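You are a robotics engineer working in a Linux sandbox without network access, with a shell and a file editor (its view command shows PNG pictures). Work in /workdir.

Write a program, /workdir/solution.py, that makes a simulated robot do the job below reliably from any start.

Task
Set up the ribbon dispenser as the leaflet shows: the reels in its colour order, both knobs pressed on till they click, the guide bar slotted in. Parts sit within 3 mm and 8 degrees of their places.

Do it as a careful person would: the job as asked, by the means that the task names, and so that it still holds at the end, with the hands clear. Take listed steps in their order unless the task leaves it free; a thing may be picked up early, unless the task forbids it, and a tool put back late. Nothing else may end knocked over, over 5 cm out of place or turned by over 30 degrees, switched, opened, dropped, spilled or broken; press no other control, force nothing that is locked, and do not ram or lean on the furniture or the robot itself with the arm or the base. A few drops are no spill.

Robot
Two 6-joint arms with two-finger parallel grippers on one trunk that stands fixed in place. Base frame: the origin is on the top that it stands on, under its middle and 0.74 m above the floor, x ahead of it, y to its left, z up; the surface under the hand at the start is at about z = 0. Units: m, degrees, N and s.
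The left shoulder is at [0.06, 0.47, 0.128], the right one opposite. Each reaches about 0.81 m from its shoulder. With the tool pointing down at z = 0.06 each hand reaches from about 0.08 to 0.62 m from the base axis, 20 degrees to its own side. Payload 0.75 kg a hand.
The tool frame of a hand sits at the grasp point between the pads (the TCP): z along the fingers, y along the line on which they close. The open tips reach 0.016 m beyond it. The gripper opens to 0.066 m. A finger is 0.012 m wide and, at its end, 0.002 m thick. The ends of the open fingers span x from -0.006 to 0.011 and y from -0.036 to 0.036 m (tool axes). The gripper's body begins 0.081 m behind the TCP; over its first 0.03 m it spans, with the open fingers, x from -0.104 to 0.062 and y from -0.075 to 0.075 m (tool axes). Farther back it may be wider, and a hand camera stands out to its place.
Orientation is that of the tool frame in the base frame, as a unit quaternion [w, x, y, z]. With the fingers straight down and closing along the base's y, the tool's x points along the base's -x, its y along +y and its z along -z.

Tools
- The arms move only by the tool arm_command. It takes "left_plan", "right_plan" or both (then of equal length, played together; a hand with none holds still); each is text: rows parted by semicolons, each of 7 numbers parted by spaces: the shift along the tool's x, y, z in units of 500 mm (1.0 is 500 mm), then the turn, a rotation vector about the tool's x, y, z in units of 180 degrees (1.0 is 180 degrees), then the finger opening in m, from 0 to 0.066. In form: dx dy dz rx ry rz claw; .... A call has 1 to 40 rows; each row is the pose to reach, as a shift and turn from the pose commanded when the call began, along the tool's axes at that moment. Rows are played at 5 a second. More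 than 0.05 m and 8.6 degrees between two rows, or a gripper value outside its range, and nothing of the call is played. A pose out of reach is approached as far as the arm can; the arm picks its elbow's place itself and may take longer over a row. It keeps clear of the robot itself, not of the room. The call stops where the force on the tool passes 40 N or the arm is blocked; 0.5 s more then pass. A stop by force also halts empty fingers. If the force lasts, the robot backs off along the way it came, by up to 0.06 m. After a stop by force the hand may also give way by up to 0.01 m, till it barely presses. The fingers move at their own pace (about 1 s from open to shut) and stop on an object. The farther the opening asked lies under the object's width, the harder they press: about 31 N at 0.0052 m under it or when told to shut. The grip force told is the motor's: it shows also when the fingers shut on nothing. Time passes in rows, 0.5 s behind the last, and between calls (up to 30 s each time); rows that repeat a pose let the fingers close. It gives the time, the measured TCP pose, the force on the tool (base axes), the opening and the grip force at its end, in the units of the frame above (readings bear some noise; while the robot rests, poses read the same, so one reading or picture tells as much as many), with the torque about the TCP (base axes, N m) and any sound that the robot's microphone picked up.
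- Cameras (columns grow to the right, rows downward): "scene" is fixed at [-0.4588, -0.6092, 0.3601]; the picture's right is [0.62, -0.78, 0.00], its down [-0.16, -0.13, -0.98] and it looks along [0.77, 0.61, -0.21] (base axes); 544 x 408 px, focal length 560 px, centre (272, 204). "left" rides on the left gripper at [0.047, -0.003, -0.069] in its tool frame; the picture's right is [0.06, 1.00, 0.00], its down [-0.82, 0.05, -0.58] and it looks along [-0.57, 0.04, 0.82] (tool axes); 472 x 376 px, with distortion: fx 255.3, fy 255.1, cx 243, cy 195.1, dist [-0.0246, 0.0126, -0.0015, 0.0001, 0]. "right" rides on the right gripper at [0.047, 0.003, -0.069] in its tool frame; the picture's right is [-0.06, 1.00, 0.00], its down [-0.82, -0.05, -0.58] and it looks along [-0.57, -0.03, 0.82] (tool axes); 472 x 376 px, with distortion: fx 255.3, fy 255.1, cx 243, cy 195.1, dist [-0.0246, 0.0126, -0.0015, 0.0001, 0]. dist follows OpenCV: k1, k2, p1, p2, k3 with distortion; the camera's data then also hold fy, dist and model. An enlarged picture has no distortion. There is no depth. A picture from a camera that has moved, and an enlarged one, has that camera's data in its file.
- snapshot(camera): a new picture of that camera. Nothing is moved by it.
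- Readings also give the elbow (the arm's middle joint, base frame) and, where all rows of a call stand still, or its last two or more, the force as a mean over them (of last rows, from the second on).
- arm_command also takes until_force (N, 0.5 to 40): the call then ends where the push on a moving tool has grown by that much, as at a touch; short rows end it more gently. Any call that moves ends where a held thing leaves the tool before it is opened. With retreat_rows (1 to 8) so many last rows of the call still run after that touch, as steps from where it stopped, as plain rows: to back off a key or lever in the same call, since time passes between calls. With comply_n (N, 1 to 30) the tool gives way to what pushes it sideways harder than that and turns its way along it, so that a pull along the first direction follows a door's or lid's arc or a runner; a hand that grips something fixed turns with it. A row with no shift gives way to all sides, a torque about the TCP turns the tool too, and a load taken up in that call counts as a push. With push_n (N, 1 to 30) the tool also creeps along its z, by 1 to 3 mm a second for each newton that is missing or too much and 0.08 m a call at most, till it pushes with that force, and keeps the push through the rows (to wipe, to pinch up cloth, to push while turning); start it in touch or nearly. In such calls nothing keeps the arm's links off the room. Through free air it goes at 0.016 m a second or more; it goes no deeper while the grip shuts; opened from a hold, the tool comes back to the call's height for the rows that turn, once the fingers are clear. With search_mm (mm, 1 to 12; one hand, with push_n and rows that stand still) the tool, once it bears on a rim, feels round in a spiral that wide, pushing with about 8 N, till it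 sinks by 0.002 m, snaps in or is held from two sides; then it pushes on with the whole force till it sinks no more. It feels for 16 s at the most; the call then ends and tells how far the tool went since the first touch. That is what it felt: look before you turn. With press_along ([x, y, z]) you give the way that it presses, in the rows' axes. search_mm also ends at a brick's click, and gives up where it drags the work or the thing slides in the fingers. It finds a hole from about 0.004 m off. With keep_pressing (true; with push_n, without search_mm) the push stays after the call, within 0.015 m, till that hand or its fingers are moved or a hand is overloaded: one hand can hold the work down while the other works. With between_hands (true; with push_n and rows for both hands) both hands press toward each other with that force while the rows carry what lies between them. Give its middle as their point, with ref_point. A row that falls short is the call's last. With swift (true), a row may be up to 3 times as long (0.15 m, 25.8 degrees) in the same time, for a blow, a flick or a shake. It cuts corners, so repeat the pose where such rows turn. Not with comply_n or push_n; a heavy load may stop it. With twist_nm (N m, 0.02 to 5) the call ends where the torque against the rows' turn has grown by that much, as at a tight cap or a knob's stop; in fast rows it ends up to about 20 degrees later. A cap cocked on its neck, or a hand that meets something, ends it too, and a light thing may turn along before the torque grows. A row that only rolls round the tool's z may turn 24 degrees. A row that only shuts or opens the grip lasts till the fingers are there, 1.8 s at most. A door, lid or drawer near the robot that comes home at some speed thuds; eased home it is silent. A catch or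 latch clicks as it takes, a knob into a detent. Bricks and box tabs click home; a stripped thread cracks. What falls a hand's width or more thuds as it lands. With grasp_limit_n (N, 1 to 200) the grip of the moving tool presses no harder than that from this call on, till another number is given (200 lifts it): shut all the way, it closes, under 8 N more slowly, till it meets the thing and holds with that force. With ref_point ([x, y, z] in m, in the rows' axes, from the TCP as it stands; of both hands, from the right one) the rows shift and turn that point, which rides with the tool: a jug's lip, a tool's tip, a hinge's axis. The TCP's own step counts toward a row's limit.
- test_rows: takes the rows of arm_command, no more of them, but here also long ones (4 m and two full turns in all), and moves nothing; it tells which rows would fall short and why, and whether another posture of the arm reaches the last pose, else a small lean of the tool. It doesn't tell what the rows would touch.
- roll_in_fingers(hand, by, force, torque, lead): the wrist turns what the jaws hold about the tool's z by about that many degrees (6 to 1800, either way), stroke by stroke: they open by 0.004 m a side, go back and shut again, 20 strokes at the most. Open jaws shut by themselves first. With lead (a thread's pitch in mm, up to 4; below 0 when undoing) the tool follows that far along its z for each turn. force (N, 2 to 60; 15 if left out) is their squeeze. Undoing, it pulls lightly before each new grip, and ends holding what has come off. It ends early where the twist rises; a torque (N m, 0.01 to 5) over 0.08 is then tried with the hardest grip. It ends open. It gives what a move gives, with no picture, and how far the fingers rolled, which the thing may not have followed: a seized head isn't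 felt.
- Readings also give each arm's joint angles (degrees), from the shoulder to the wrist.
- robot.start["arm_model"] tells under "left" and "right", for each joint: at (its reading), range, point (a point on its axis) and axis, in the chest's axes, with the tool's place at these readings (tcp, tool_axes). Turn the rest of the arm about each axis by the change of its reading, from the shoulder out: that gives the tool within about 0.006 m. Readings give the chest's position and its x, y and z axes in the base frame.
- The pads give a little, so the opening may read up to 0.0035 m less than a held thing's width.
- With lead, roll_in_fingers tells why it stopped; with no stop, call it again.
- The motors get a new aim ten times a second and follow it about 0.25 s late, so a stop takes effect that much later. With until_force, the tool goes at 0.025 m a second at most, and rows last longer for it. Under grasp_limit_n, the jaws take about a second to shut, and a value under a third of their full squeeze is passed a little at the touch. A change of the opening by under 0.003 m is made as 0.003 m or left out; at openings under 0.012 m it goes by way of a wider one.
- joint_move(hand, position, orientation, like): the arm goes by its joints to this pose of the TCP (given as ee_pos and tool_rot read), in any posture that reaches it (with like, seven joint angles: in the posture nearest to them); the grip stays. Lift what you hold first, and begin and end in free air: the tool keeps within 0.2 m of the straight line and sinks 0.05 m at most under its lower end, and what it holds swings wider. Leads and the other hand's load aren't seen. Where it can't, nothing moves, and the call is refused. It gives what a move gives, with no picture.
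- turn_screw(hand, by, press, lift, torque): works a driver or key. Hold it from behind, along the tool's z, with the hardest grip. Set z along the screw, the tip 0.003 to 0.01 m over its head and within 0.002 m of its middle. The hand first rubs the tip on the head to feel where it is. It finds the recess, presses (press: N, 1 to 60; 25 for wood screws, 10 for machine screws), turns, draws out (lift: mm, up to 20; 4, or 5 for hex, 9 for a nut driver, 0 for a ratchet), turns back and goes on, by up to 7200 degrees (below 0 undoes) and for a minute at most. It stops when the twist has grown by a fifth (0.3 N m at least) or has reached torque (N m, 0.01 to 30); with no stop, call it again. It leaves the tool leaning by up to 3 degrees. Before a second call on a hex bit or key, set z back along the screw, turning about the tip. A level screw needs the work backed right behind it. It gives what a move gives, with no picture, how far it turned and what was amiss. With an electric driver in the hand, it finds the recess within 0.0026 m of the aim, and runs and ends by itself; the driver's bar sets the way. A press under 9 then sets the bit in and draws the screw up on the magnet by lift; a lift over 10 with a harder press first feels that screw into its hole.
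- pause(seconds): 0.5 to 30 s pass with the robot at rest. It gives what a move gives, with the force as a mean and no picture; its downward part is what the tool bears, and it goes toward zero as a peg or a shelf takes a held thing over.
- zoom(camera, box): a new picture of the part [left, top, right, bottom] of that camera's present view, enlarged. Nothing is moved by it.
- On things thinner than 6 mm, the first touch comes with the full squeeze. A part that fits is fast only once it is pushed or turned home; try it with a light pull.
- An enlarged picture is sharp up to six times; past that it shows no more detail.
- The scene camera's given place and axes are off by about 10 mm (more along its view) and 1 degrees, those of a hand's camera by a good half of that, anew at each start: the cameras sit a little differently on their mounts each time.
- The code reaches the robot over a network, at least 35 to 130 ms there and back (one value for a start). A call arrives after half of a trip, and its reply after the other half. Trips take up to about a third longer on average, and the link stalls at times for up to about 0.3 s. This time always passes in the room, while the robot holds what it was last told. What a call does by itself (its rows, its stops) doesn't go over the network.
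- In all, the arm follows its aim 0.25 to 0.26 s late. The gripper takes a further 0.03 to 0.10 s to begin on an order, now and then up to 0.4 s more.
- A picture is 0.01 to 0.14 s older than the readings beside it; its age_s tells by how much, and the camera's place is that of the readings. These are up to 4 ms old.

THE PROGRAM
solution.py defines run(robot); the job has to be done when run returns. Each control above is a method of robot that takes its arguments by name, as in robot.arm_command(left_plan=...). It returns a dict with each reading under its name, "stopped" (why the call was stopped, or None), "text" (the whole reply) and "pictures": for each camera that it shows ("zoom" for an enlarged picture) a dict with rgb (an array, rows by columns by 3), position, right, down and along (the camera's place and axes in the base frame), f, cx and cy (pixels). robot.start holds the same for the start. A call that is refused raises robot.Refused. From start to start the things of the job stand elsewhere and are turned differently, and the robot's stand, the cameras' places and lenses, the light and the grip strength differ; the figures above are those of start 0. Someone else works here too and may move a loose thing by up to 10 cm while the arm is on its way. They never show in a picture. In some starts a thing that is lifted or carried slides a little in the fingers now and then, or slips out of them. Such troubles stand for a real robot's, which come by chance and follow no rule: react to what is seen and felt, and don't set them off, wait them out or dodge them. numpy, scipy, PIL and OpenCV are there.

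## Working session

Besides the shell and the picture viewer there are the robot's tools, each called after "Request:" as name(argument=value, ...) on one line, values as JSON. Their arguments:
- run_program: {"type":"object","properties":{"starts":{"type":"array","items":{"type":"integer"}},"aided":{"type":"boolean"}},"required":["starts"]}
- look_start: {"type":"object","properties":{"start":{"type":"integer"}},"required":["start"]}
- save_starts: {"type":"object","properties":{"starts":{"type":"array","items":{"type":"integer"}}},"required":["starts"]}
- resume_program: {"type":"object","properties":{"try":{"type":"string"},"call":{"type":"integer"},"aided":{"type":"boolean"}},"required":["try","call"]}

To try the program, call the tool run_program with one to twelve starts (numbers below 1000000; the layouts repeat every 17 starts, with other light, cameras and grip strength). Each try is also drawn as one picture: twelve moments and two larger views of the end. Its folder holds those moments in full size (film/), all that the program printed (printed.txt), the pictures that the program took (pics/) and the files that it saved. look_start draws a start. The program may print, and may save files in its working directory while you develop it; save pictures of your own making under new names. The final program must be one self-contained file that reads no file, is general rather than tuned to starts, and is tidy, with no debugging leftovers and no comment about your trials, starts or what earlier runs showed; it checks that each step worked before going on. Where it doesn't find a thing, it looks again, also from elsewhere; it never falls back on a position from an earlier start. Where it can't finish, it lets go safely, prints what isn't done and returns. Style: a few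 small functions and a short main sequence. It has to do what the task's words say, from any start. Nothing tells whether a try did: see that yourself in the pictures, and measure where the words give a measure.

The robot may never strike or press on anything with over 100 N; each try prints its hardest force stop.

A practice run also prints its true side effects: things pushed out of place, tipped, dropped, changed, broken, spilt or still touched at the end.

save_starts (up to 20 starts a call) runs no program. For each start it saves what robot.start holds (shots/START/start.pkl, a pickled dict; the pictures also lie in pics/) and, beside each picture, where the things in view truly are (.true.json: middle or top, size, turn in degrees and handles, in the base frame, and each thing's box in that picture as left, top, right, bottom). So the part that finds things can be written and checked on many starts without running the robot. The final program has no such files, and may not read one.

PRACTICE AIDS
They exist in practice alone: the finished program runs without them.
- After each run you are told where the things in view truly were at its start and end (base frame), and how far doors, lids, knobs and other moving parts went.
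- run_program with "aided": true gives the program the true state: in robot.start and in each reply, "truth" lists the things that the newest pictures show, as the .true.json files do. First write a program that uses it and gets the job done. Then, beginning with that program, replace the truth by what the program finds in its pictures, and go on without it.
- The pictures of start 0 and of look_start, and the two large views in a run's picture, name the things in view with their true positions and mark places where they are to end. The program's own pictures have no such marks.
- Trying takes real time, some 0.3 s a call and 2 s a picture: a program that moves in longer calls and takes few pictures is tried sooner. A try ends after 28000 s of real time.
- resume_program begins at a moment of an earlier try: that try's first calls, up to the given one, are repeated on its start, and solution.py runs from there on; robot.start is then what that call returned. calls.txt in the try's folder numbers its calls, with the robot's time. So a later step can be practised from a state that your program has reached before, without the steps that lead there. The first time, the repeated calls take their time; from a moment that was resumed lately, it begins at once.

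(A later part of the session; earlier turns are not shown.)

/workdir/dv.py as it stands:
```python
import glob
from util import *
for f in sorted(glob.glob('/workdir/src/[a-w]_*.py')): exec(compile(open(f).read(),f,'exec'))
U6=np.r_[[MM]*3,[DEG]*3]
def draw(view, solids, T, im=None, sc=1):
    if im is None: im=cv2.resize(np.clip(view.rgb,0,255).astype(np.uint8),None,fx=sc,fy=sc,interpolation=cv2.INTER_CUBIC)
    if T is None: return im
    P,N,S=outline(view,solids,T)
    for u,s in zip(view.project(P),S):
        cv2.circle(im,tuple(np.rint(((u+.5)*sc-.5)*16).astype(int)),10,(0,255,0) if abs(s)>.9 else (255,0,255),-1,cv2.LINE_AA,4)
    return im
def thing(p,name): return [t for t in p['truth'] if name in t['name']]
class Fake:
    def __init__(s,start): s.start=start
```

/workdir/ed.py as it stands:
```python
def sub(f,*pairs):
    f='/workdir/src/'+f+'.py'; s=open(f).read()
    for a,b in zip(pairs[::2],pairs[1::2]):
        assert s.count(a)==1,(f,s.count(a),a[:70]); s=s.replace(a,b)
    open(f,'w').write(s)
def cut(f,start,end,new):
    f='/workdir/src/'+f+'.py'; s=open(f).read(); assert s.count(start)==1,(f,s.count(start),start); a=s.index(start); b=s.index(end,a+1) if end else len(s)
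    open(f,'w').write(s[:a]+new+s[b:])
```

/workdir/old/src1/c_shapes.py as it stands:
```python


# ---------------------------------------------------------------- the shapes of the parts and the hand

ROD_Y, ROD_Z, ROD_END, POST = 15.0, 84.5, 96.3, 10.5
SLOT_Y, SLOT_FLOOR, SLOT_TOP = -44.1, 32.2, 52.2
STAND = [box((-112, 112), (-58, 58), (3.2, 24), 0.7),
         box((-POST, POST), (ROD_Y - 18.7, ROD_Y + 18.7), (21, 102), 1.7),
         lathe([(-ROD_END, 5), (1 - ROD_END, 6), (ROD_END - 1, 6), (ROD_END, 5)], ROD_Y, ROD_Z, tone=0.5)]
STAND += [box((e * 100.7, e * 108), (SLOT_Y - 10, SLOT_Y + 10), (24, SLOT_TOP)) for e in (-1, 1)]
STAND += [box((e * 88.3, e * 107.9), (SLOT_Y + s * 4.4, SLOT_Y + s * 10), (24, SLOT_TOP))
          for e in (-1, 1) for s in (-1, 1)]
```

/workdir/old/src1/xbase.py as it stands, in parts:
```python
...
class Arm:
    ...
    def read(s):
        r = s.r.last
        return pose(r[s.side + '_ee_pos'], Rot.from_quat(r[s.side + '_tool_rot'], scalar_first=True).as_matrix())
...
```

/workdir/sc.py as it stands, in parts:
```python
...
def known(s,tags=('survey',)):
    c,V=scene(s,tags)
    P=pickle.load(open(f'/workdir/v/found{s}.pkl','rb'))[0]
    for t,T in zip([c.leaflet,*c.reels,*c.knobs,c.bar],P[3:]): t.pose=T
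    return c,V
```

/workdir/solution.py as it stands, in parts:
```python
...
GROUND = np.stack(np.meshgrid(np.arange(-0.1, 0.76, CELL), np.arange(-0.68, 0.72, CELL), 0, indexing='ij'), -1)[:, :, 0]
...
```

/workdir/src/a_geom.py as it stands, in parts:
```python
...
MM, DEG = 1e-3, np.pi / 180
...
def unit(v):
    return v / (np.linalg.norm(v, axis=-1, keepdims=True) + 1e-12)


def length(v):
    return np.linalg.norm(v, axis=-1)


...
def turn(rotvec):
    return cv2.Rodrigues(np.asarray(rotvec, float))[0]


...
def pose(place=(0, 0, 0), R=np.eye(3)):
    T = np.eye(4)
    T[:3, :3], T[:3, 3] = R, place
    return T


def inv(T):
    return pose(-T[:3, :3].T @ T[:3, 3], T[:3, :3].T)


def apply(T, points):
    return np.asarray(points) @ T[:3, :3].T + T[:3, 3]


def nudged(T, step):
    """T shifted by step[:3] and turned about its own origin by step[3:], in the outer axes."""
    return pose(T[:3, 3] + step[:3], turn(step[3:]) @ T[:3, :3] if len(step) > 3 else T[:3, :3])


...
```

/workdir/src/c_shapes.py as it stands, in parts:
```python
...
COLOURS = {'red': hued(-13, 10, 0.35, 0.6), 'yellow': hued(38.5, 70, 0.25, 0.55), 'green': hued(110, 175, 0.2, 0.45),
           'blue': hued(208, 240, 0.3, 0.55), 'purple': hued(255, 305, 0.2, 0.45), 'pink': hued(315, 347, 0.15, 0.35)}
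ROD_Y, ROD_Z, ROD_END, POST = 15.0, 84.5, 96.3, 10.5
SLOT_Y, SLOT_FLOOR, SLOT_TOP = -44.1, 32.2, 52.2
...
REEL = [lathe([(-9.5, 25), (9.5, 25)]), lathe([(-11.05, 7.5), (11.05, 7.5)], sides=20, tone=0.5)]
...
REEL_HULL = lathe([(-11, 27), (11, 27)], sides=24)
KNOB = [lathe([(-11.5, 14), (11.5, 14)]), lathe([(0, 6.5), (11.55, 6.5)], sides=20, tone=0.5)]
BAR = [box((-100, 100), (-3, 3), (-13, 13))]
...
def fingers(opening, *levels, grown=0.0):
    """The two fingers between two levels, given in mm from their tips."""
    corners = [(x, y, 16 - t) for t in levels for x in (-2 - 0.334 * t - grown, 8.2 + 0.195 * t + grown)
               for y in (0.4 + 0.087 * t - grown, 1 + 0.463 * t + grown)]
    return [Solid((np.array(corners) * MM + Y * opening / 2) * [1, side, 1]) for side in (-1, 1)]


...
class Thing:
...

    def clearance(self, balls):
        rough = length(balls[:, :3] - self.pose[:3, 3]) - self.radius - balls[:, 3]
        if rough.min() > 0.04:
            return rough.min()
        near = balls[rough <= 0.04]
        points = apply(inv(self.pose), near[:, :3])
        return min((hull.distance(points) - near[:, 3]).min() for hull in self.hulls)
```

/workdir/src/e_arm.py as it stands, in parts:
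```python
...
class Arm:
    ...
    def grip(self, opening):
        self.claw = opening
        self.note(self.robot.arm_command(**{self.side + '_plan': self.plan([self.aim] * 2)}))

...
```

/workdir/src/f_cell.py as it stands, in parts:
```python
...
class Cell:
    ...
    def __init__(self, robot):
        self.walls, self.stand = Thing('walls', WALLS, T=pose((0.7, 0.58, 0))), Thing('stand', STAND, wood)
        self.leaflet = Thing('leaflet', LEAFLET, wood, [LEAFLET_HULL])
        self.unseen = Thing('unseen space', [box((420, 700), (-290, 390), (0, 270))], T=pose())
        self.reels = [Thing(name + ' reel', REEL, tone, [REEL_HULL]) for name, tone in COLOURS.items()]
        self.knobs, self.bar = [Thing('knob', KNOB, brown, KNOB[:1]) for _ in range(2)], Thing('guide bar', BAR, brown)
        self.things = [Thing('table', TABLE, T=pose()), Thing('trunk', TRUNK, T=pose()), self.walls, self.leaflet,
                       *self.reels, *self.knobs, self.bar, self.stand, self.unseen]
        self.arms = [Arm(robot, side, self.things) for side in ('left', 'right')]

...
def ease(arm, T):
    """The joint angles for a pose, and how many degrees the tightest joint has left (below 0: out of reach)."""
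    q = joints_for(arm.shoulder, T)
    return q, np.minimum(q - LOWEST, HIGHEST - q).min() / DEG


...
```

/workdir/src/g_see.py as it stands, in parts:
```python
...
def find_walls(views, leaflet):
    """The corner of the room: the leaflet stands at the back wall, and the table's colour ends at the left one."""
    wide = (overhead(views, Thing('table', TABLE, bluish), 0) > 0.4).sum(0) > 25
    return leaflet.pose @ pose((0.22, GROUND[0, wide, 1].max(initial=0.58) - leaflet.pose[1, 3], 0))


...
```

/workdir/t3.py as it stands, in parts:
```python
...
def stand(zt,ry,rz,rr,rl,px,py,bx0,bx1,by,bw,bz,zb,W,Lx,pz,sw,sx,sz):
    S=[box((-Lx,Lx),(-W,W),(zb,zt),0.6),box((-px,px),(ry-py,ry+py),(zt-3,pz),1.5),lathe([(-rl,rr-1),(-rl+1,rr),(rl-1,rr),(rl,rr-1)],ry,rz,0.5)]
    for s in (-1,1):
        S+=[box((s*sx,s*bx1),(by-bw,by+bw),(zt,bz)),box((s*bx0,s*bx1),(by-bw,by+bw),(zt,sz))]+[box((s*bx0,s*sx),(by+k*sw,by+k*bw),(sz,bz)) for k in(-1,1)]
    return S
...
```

View /workdir/v/a.png

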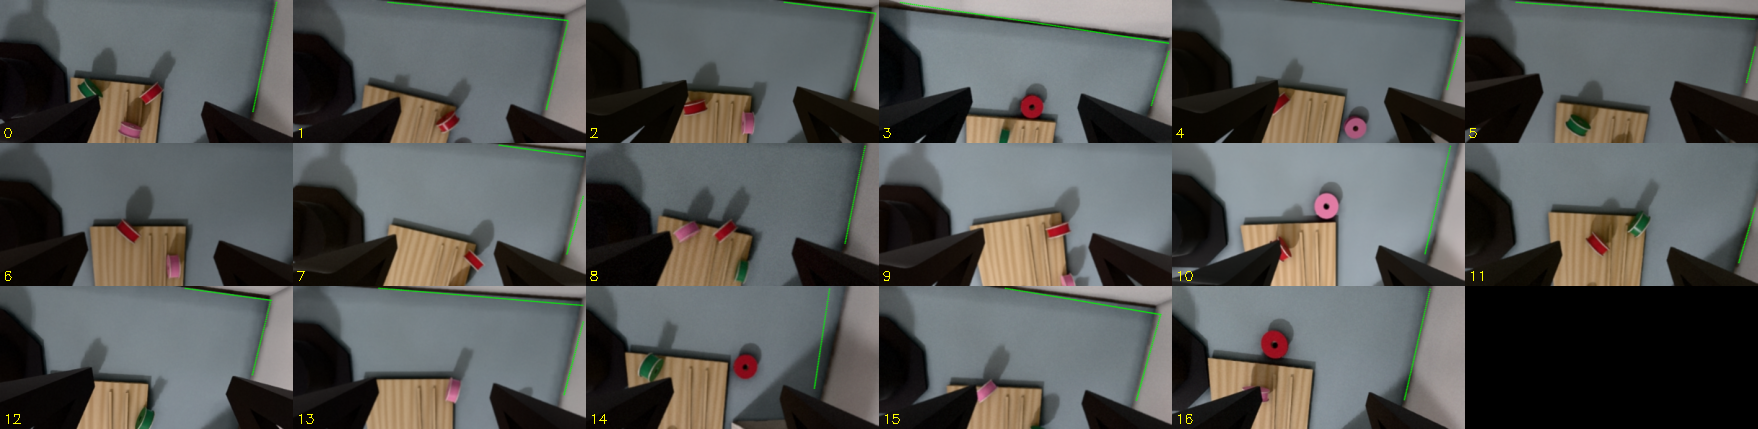

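```bash
cd /workdir && cat > /tmp/e.py <<'E'
from ed import *
sub('g_see',"leaflet.pose @ pose((0.22, GROUND[0, wide, 1].max(initial=0.58) - leaflet.pose[1, 3], 0))","pose((leaflet.pose[0, 3] + 0.21, GROUND[0, wide, 1].max(initial=0.58), 0))")
s=open('src/c_shapes.py').read()+'''

class Part(Thing):
    """A thing to be fitted. holds are poses that it may have in the hand, turns those that leave it the same."""

    def __init__(self, name, solids, tone, hull, holds, rolls, flips):
        super().__init__(name, solids, tone, [hull])
        half, self.width, self.rest = hull.points.max(0) * [1, 2, 1]
        self.balls = np.array([(x * max(half - self.rest, 0), 0, 0, self.rest + MM) for x in np.linspace(-1, 1, 9)])
        self.holds = [pose(np.array([3, 0, depth]) * MM, turn(Y * pitch * DEG)) @ pose(along * MM * X)
                      for depth, pitch, along in product(*holds)]
        self.turns = np.array([pose(R=turn(Z * flip * DEG) @ turn(X * roll * DEG)) for flip in flips for roll in rolls])
        self.seat, self.way_in, self.fitted = None, None, False
'''
open('src/c_shapes.py','w').write(s)
cut('f_cell','        self.reels =','        self.things =','''        pitches, rolls = range(-90, 90, 10), range(0, 360, 10)
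        self.reels = [Part(name + ' reel', REEL, tone, REEL_HULL, [(2, 9), pitches, [0]], rolls, (0, 180))
                      for name, tone in COLOURS.items()]
        self.knobs = [Part('knob', KNOB, brown, KNOB[0], [[8], pitches, [0]], rolls, [0]) for _ in range(2)]
        self.bar = Part('guide bar', BAR, brown, BAR[0], [[14], range(-40, 50, 10), range(-60, 61, 30)], [0], (0, 180))
''')
E
PYTHONPATH=. python /tmp/e.py
cat > src/h_plan.py <<'E'


# ---------------------------------------------------------------- choosing grips

def backed(T, distance):
    """The tool pose T drawn back, half way between straight up and along the fingers."""
    return nudged(T, unit(Z - T[:3, 2]) * distance)


def tightness(cell, arm, part, angles):
    """A cost that grows as the open hand comes near other things at any of these joint angles."""
    balls = np.vstack([arm.balls(q, part.opening) for q in angles])
    balls[balls[:, 3] > 0.014, 3] += 0.008
    rooms = np.array([thing.clearance(balls) for thing in cell.things if thing.pose is not None and thing is not part])
    return (np.maximum(7 - rooms / MM, 0) ** 2).sum() / 16


def best_turn(cell, arm, part, hold, poses, limit):
    """The least cost at which an arm holds a part so at all these poses, and the turn of the part that it takes."""
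    options, best = [], (limit, None)
    for turned in part.turns[(poses[0] @ part.turns @ inv(hold))[:, 2, 2] < -0.45]:
        tools = [T @ turned @ inv(hold) for T in poses]
        cost = (np.arccos(min(-tools[0][2, 2], 1)) / (45 * DEG)) ** 2
        if cost < limit:
            angles, slacks = zip(*(ease(arm, T) for T in tools + [backed(tools[-1], far) for far in (0.015, 0.035, 0.06)]))
            if min(slacks) > 0:
                options.append((cost + max(1.5 - min(slacks) / 8, 0) ** 2, turned, angles))
    for cost, turned, angles in sorted(options, key=lambda option: option[0]):
        if cost < best[0]:
            best = min(best, (cost + tightness(cell, arm, part, angles), turned), key=lambda option: option[0])
    return best


def grips(cell, part, poses, choices=None, limit=15):
    """(cost, arm, hold, turn) for each way to hold a part at these poses, best first. choices are earlier such grips."""
    if choices is None:
        choices = [((np.arccos(hold[0, 0]) / (50 * DEG)) ** 2 + length(hold[:3, 3]) / 0.04, arm, hold, None)
                   for arm in cell.arms for hold in part.holds]
    found = []
    for cost, arm, hold, _ in choices:
        if cost < limit and length(poses[0][:3, 3] - arm.shoulder) < 0.78:
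            more, turned = best_turn(cell, arm, part, hold, poses, limit - cost)
            found += [(cost + more, arm, hold, turned)] * (turned is not None)
    return sorted(found, key=lambda grip: grip[0])


def resting_places(cell, part):
    """Poses at which a part can stand on the table with room around it."""
    others = [thing for thing in cell.things if thing.name == 'table'] + [part]
    for x, y, yaw in product(np.arange(0.1, 0.55, 0.04), np.arange(-0.44, 0.45, 0.04), range(0, 360 // part.flips, 30)):
        T = pose((x, y, part.rest), turn(Z * yaw * DEG))
        if cell.clearance(np.c_[apply(T, part.balls[:, :3]), part.balls[:, 3]], others) > 0.018:
            yield T


def choose_move(cell, part):
    """How to take a part, and where to set it down for a new grip if it cannot go straight to its seat."""
    takes, gives = grips(cell, part, [part.pose]), grips(cell, part, cell.seat_poses(part))
    direct = grips(cell, part, cell.seat_poses(part), takes)
    best, move = 20, None
    for take in takes:
        if direct and take[1] is direct[0][1] and take[2] is direct[0][2]:
            best, move = direct[0][0] - 3, (take, None)
    if takes and gives and best > takes[0][0] + gives[0][0]:
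        for T in sorted(resting_places(cell, part), key=lambda T: length(T[:3, 3] - cell.stand.pose[:3, 3])):
            puts = grips(cell, part, [T], takes[:6], best - gives[0][0] - 0.2)
            retakes = grips(cell, part, [T], gives[:6], best - puts[0][0] - 0.2) if puts else []
            if retakes:
                best = puts[0][0] + retakes[0][0]
                move = next(take for take in takes if take[1] is puts[0][1] and take[2] is puts[0][2]), T
    cell.dbg = best, takes[:1], gives[:1]  # dev
    return move
E
cat > /tmp/e.py <<'E'
from ed import *
sub('c_shapes','''        self.seat, self.way_in, self.fitted = None, None, False
''','''        self.flips, self.opening = len(flips), min(self.width + 0.016, 0.065)
        self.seat, self.way_in, self.fitted = None, None, False
''')
sub('f_cell','''    def clearance(self''','''    def seat_poses(self, part):
        """Where a part belongs, and where it is offered up before it goes there."""
        return [self.stand.pose @ part.seat, self.stand.pose @ nudged(part.seat, -part.way_in)]

    def clearance(self''')
E
PYTHONPATH=. python /tmp/e.py
cat > t26.py <<'E'
from sc import *
import sys,time
def on_rod(part,end,x,half):
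    part.seat=pose(np.array([end*x,ROD_Y,ROD_Z])*MM,turn(Z*np.pi*(end>0))); part.way_in=-end*X*(ROD_END+half+8-x)*MM
def g(t): 
    if not t: return '-'
    c,a,h,S=t; return '%s%+3d/%d c%.1f'%(a.side[0],np.arctan2(h[0,2],h[0,0])/DEG+.1*np.sign(h[0,2]),length(h[:3,3])*1000,c)
for s in map(int,sys.argv[1:]):
    c,V=known(s); c.walls.pose=find_walls(V,c.leaflet); R={r.name[:2]:r for r in c.reels}; print('start',s,c.stand.pose[:2,3].round(2),round(np.arctan2(*c.stand.pose[1::-1,0])/DEG))
    P=[]
    for k,n in enumerate('gr bl ye pi re pu'.split()):
        on_rod(R[n],(-1,1)[k%2],POST+11.5+22.3*(k//2),11); P.append(R[n])
    c.bar.seat=pose(np.array([0,SLOT_Y,SLOT_FLOOR+13])*MM); c.bar.way_in=-0.028*Z
    for p in P+[c.bar]:
        t0=time.time(); m=choose_move(c,p); b,tk,gv=c.dbg
        o='  %s tilt%2d take %s give %s => %.1f '%(p.name[:2],abs(np.arcsin(p.pose[2,0]))/DEG,g(tk and tk[0]),g(gv and gv[0]),b+3*(m is not None and m[1] is None))
        if m: o+=g(m[0])+' tight %.1f'%tightness(c,m[0][1],p,[ease(m[0][1],p.pose@m[0][3]@inv(m[0][2]))[0]])+(' direct' if m[1] is None else ' via %s'%m[1][:2,3])
        print(o,'%.0fs'%(time.time()-t0),flush=True); p.pose=c.seat_poses(p)[0]
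E
(python t26.py 0 1 2 3 4 5 6 7 8 > /tmp/a & python t26.py 9 10 11 12 13 14 15 16 > /tmp/b; wait; cat /tmp/a /tmp/b)
```

```text
start 0 [0.29 0.06] -87
  gr tilt 0 take l +0/3 c0.1 give l +0/3 c0.1 => 0.1 l +0/3 c0.1 tight 0.0 direct 1s
  bl tilt85 take r-50/9 c2.9 give r +0/3 c0.1 => 3.8 r-40/9 c3.0 tight 0.9 direct 2s
  ye tilt 0 take r +0/3 c0.1 give l +0/3 c0.1 => 1.7 l+30/3 c1.2 tight 0.0 direct 1s
  pi tilt 5 take l +0/3 c0.1 give r +0/3 c0.1 => 0.3 l+10/3 c0.1 tight 0.0 direct 1s
  re tilt 0 take l +0/3 c0.1 give l +0/3 c0.1 => 0.1 l +0/3 c0.1 tight 0.0 direct 1s
  pu tilt 0 take r +0/3 c0.1 give r +0/3 c0.1 => 0.1 r +0/3 c0.1 tight 0.0 direct 1s
  gu tilt 0 take - give - => 20.0  0s
start 1 [0.3  0.07] 175
  gr tilt 0 take l +0/3 c0.1 give l +0/3 c0.1 => 0.1 l +0/3 c0.1 tight 0.0 direct 1s
  bl tilt 0 take r +0/3 c0.1 give l +0/3 c0.1 => 0.1 r +0/3 c0.1 tight 0.0 direct 1s
  ye tilt 0 take r +0/3 c0.1 give l +0/3 c0.2 => 0.4 r-10/3 c0.2 tight 0.0 direct 1s
  pi tilt86 take l+70/9 c2.9 give l +0/3 c0.1 => 4.3 l-40/9 c3.3 tight 1.2 direct 2s
  re tilt 1 take l +0/3 c0.1 give l +0/3 c0.2 => 0.2 l +0/3 c0.1 tight 0.0 direct 1s
  pu tilt65 take r-70/3 c2.1 give l +0/3 c0.1 => 20.0  2s
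  gu tilt 0 take - give - => 20.0  0s
start 2 [0.29 0.03] -46
  gr tilt86 take l-70/9 c4.4 give l +0/3 c0.1 => 7.0 l-60/9 c5.1 tight 2.8 direct 1s
  bl tilt 0 take r +0/3 c0.1 give r +0/3 c0.1 => 0.1 r +0/3 c0.1 tight 0.0 direct 1s
  ye tilt 0 take r +0/3 c0.1 give l +0/3 c0.1 => 0.3 r +0/3 c0.1 tight 0.0 direct 1s
  pi tilt 1 take l +0/3 c0.2 give r +0/3 c0.1 => 0.8 l+20/9 c0.6 tight 0.0 direct 1s
  re tilt 0 take l +0/3 c0.1 give l +0/3 c0.1 => 0.1 l +0/3 c0.1 tight 0.0 direct 1s
  pu tilt 1 take r +0/3 c0.1 give r +0/3 c0.1 => 0.1 r +0/3 c0.1 tight 0.0 direct 1s
  gu tilt 0 take - give - => 20.0  0s
start 3 [0.29 0.  ] 169
  gr tilt 0 take l +0/3 c0.1 give r +0/3 c0.1 => 0.4 l-10/3 c0.2 tight 0.0 direct 1s
  bl tilt 0 take r +0/3 c0.1 give l +0/3 c0.1 => 0.1 r +0/3 c0.1 tight 0.0 direct 1s
  ye tilt 0 take r +0/3 c0.1 give r +0/3 c0.2 => 0.2 r +0/3 c0.1 tight 0.0 direct 1s
  pi tilt 0 take l +0/3 c0.1 give r +0/3 c0.1 => 0.1 l +0/3 c0.1 tight 0.0 direct 1s
  re tilt86 take l-40/9 c4.4 give r +0/3 c0.2 => 5.4 l-40/9 c4.4 tight 2.4 via [ 0.22 -0.12] 3s
  pu tilt56 take r+50/9 c2.9 give r +0/3 c0.1 => 4.3 r+50/9 c2.9 tight 1.2 via [ 0.3  -0.12] 2s
  gu tilt 0 take - give - => 20.0  0s
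start 4 [0.29 0.02] 111
  gr tilt88 take l-60/9 c3.2 give r +0/3 c0.1 => 5.8 l+60/9 c3.3 tight 0.9 via [ 0.42 -0.  ] 5s
  bl tilt86 take r-40/9 c4.2 give l +0/3 c0.1 => 5.1 r-40/9 c4.2 tight 2.1 via [0.38 0.08] 2s
  ye tilt 0 take r +0/3 c0.1 give r +0/3 c0.1 => 0.1 r +0/3 c0.1 tight 0.0 direct 1s
  pi tilt86 take l+60/9 c2.4 give l +0/3 c0.1 => 3.9 l-40/9 c2.8 tight 0.8 direct 1s
  re tilt 0 take l +0/3 c0.1 give r +0/3 c0.1 => 0.9 l+20/9 c0.6 tight 0.0 direct 1s
  pu tilt83 take r-70/9 c5.0 give l +0/3 c0.1 => 20.0  4s
  gu tilt 0 take - give - => 20.0  0s
start 5 [ 0.25 -0.01] 25
  gr tilt 0 take l +0/3 c0.1 give l +0/3 c0.1 => 0.1 l +0/3 c0.1 tight 0.0 direct 1s
  bl tilt 1 take r +0/3 c0.1 give l +0/3 c0.1 => 0.3 r-10/3 c0.2 tight 0.0 direct 1s
  ye tilt 3 take r +0/3 c0.1 give l +0/3 c0.1 => 0.1 r +0/3 c0.1 tight 0.0 direct 1s
  pi tilt 1 take l +0/9 c0.2 give l +0/3 c0.1 => 0.3 l +0/9 c0.2 tight 0.0 direct 1s
  re tilt 0 take l +0/3 c0.1 give l +0/3 c0.1 => 0.1 l +0/3 c0.1 tight 0.0 direct 1s
  pu tilt 5 take r +0/3 c0.1 give l +0/3 c0.1 => 0.3 r-10/3 c0.1 tight 0.0 direct 1s
  gu tilt 0 take - give - => 20.0  0s
start 6 [0.3  0.02] 168
  gr tilt 2 take l +0/3 c0.1 give r +0/3 c0.1 => 0.3 l-10/3 c0.2 tight 0.0 direct 1s
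  bl tilt 1 take r +0/3 c0.1 give l +0/3 c0.1 => 0.1 r +0/3 c0.1 tight 0.0 direct 1s
  ye tilt 0 take r +0/3 c0.1 give r +0/3 c0.2 => 0.2 r +0/3 c0.1 tight 0.0 direct 1s
  pi tilt 0 take l +0/3 c0.1 give l +0/3 c0.1 => 0.1 l +0/3 c0.1 tight 0.0 direct 1s
  re tilt 0 take l +0/3 c0.1 give r +0/3 c0.2 => 0.3 l-10/3 c0.2 tight 0.0 direct 1s
  pu tilt 1 take r +0/3 c0.1 give r +0/3 c0.1 => 0.1 r +0/3 c0.1 tight 0.0 direct 1s
  gu tilt 0 take - give - => 20.0  0s
start 7 [0.29 0.04] 30
  gr tilt 2 take l +0/3 c0.1 give l +0/3 c0.1 => 0.1 l +0/3 c0.1 tight 0.0 direct 1s
  bl tilt 1 take r +0/3 c0.1 give l +0/3 c0.1 => 0.8 r-20/3 c0.4 tight 0.0 direct 1s
  ye tilt 1 take r +0/3 c0.1 give r +0/3 c0.1 => 0.1 r +0/3 c0.1 tight 0.0 direct 1s
  pi tilt 1 take l +0/3 c0.1 give l +0/3 c0.1 => 0.1 l +0/3 c0.1 tight 0.0 direct 1s
  re tilt 1 take l +0/3 c0.1 give l +0/3 c0.1 => 0.1 l +0/3 c0.1 tight 0.0 direct 1s
  pu tilt 2 take r +0/3 c0.1 give l +0/3 c0.1 => 0.8 r-20/3 c0.4 tight 0.0 direct 1s
  gu tilt 0 take - give - => 20.0  0s
start 8 [0.28 0.05] -95
  gr tilt 1 take l +0/9 c0.7 give l +0/3 c0.1 => 0.7 l +0/9 c0.7 tight 0.5 direct 1s
  bl tilt88 take r+70/9 c3.8 give r +0/3 c0.1 => 4.7 r-40/9 c3.9 tight 1.8 direct 2s
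  ye tilt 0 take r +0/3 c0.2 give l +0/3 c0.1 => 2.6 r-30/9 c1.0 tight 0.0 direct 1s
  pi tilt 0 take l +0/3 c0.1 give r +0/3 c0.1 => 0.3 l-10/3 c0.2 tight 0.0 direct 1s
  re tilt 2 take l +0/9 c0.3 give l +0/3 c0.1 => 0.4 l +0/9 c0.3 tight 0.0 direct 1s
  pu tilt 0 take r +0/3 c0.1 give r +0/3 c0.1 => 0.1 r +0/3 c0.1 tight 0.0 direct 1s
  gu tilt 0 take - give - => 20.0  0s
start 9 [0.33 0.06] -53
  gr tilt 1 take l +0/3 c0.1 give l +0/3 c0.1 => 0.1 l +0/3 c0.1 tight 0.0 direct 1s
  bl tilt 1 take r +0/3 c0.1 give r-10/3 c0.2 => 0.3 r-10/3 c0.2 tight 0.0 direct 1s
  ye tilt 1 take r +0/3 c0.1 give l +0/3 c0.1 => 0.7 r-10/3 c0.2 tight 0.0 direct 1s
  pi tilt 0 take l +0/3 c0.1 give r +0/3 c0.2 => 0.9 l+20/9 c0.6 tight 0.0 direct 1s
  re tilt 2 take l +0/3 c0.1 give l +0/3 c0.1 => 0.1 l +0/3 c0.1 tight 0.0 direct 1s
  pu tilt 0 take r +0/9 c0.2 give r +0/3 c0.2 => 0.4 r +0/3 c0.3 tight 0.2 direct 1s
  gu tilt 0 take - give - => 20.0  0s
start 10 [0.28 0.1 ] 9
  gr tilt56 take l+50/9 c1.4 give l +0/3 c0.1 => 4.4 l-40/9 c3.6 tight 2.6 direct 2s
  bl tilt 0 take r +0/3 c0.1 give l +0/3 c0.1 => 1.1 r+10/3 c0.2 tight 0.0 direct 1s
  ye tilt 0 take r +0/3 c0.1 give l +0/3 c0.1 => 0.3 r+10/3 c0.2 tight 0.0 direct 1s
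  pi tilt82 take l-60/9 c3.7 give l +0/3 c0.1 => 6.3 l+40/9 c5.2 tight 3.1 direct 2s
  re tilt 1 take l +0/3 c0.1 give l +0/3 c0.1 => 0.1 l +0/3 c0.1 tight 0.0 direct 1s
  pu tilt 0 take r +0/3 c0.1 give l +0/3 c0.1 => 1.0 r-10/3 c0.2 tight 0.0 direct 1s
  gu tilt 0 take - give - => 20.0  0s
start 11 [0.29 0.06] 46
  gr tilt 0 take l +0/3 c0.1 give l +0/3 c0.1 => 0.1 l +0/3 c0.1 tight 0.0 direct 1s
  bl tilt 1 take r-20/9 c1.7 give l +0/3 c0.1 => 4.6 r+30/9 c2.1 tight 0.5 direct 1s
  ye tilt87 take r+70/9 c5.4 give l +0/3 c0.1 => 7.4 r-40/9 c6.5 tight 4.0 direct 2s
  pi tilt88 take l-50/9 c2.7 give l +0/3 c0.1 => 3.9 l-40/9 c2.9 tight 0.8 direct 2s
  re tilt 1 take l +0/3 c0.1 give l +0/3 c0.1 => 0.1 l +0/3 c0.1 tight 0.0 direct 1s
  pu tilt 0 take r +0/3 c0.1 give l +0/3 c0.1 => 0.4 r+10/3 c0.2 tight 0.0 via [0.18 0.12] 2s
  gu tilt 0 take - give - => 20.0  0s
start 12 [0.23 0.03] 46
  gr tilt 2 take l +0/3 c0.1 give l +0/3 c0.1 => 0.1 l +0/3 c0.1 tight 0.0 direct 1s
  bl tilt 0 take r +0/3 c0.1 give l +0/3 c0.1 => 0.8 r-20/3 c0.4 tight 0.0 direct 1s
  ye tilt 0 take r +0/3 c0.1 give l +0/3 c0.1 => 0.1 r +0/3 c0.1 tight 0.0 direct 1s
  pi tilt 0 take l +0/3 c0.1 give l +0/3 c0.1 => 0.1 l +0/3 c0.1 tight 0.0 direct 1s
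  re tilt58 take l+50/9 c1.7 give l +0/3 c0.1 => 3.0 l+50/9 c1.7 tight 0.1 via [0.14 0.12] 2s
  pu tilt 1 take r +0/3 c0.1 give l +0/3 c0.1 => 0.8 r-20/3 c0.4 tight 0.0 direct 2s
  gu tilt 0 take - give - => 20.0  0s
start 13 [0.31 0.02] -89
  gr tilt 2 take l +0/3 c0.1 give l +0/3 c0.1 => 0.1 l +0/3 c0.1 tight 0.0 direct 1s
  bl tilt 0 take r +0/3 c0.1 give r +0/3 c0.1 => 0.1 r +0/3 c0.1 tight 0.0 direct 1s
  ye tilt 0 take r +0/3 c0.1 give l +0/3 c0.1 => 1.2 r-20/3 c0.5 tight 0.0 direct 1s
  pi tilt 1 take l +0/3 c0.1 give r +0/3 c0.1 => 0.7 l+10/3 c0.2 tight 0.0 direct 1s
  re tilt 0 take l +0/3 c0.1 give l +0/3 c0.1 => 0.1 l +0/3 c0.1 tight 0.0 direct 1s
  pu tilt55 take r+50/9 c1.4 give r +0/3 c0.1 => 2.8 r+50/9 c1.4 tight 0.0 direct 2s
  gu tilt 0 take - give - => 20.0  0s
start 14 [0.23 0.07] -68
  gr tilt 0 take l +0/3 c0.1 give l +0/3 c0.1 => 0.1 l +0/3 c0.1 tight 0.0 direct 1s
  bl tilt 0 take r +0/3 c0.1 give r +0/3 c0.1 => 0.1 r +0/3 c0.1 tight 0.0 direct 1s
  ye tilt 0 take r +0/3 c0.1 give l +0/3 c0.1 => 1.1 r-20/3 c0.5 tight 0.0 direct 1s
  pi tilt 0 take l +0/3 c0.1 give r +0/3 c0.1 => 0.3 l+10/3 c0.2 tight 0.0 direct 1s
  re tilt88 take l-40/9 c4.3 give l +0/3 c0.1 => 5.4 l-40/9 c4.3 tight 2.3 direct 1s
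  pu tilt 0 take r +0/3 c0.1 give r +0/3 c0.1 => 0.1 r +0/3 c0.1 tight 0.0 direct 1s
  gu tilt 0 take - give - => 20.0  0s
start 15 [0.26 0.05] -5
  gr tilt 2 take l +0/3 c0.1 give l +0/3 c0.1 => 0.1 l +0/3 c0.1 tight 0.0 direct 1s
  bl tilt 0 take r +0/3 c0.1 give l +0/3 c0.1 => 0.3 r +0/3 c0.1 tight 0.0 direct 1s
  ye tilt87 take r-70/9 c3.9 give l +0/3 c0.1 => 6.0 l-50/9 c4.6 tight 2.6 direct 2s
  pi tilt 0 take l +0/3 c0.1 give l +0/3 c0.1 => 0.1 l +0/3 c0.1 tight 0.0 direct 1s
  re tilt83 take l-70/9 c4.8 give l +0/3 c0.1 => 11.3 l+60/9 c5.1 tight 2.8 direct 4s
  pu tilt 7 take r +0/3 c0.1 give l +0/3 c0.1 => 0.4 r +0/3 c0.1 tight 0.0 direct 1s
  gu tilt 0 take - give - => 20.0  0s
start 16 [0.28 0.04] 8
  gr tilt73 take l-80/9 c2.8 give l +0/3 c0.1 => 20.0  2s
  bl tilt 0 take r +0/3 c0.1 give l +0/3 c0.1 => 0.4 r-10/3 c0.2 tight 0.0 direct 1s
  ye tilt67 take r-50/9 c1.7 give r +0/3 c0.1 => 3.3 r-50/9 c1.7 tight 0.2 via [ 0.1  -0.08] 4s
  pi tilt 0 take l +0/3 c0.1 give l +0/3 c0.1 => 0.1 l +0/3 c0.1 tight 0.0 direct 1s
  re tilt87 take l-40/9 c3.4 give l +0/3 c0.1 => 4.4 l-40/9 c3.4 tight 1.4 via [0.26 0.16] 3s
  pu tilt 1 take l +0/9 c0.4 give l +0/3 c0.1 => 0.5 l +0/9 c0.4 tight 0.0 direct 2s
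  gu tilt 0 take - give - => 20.0  0s
```

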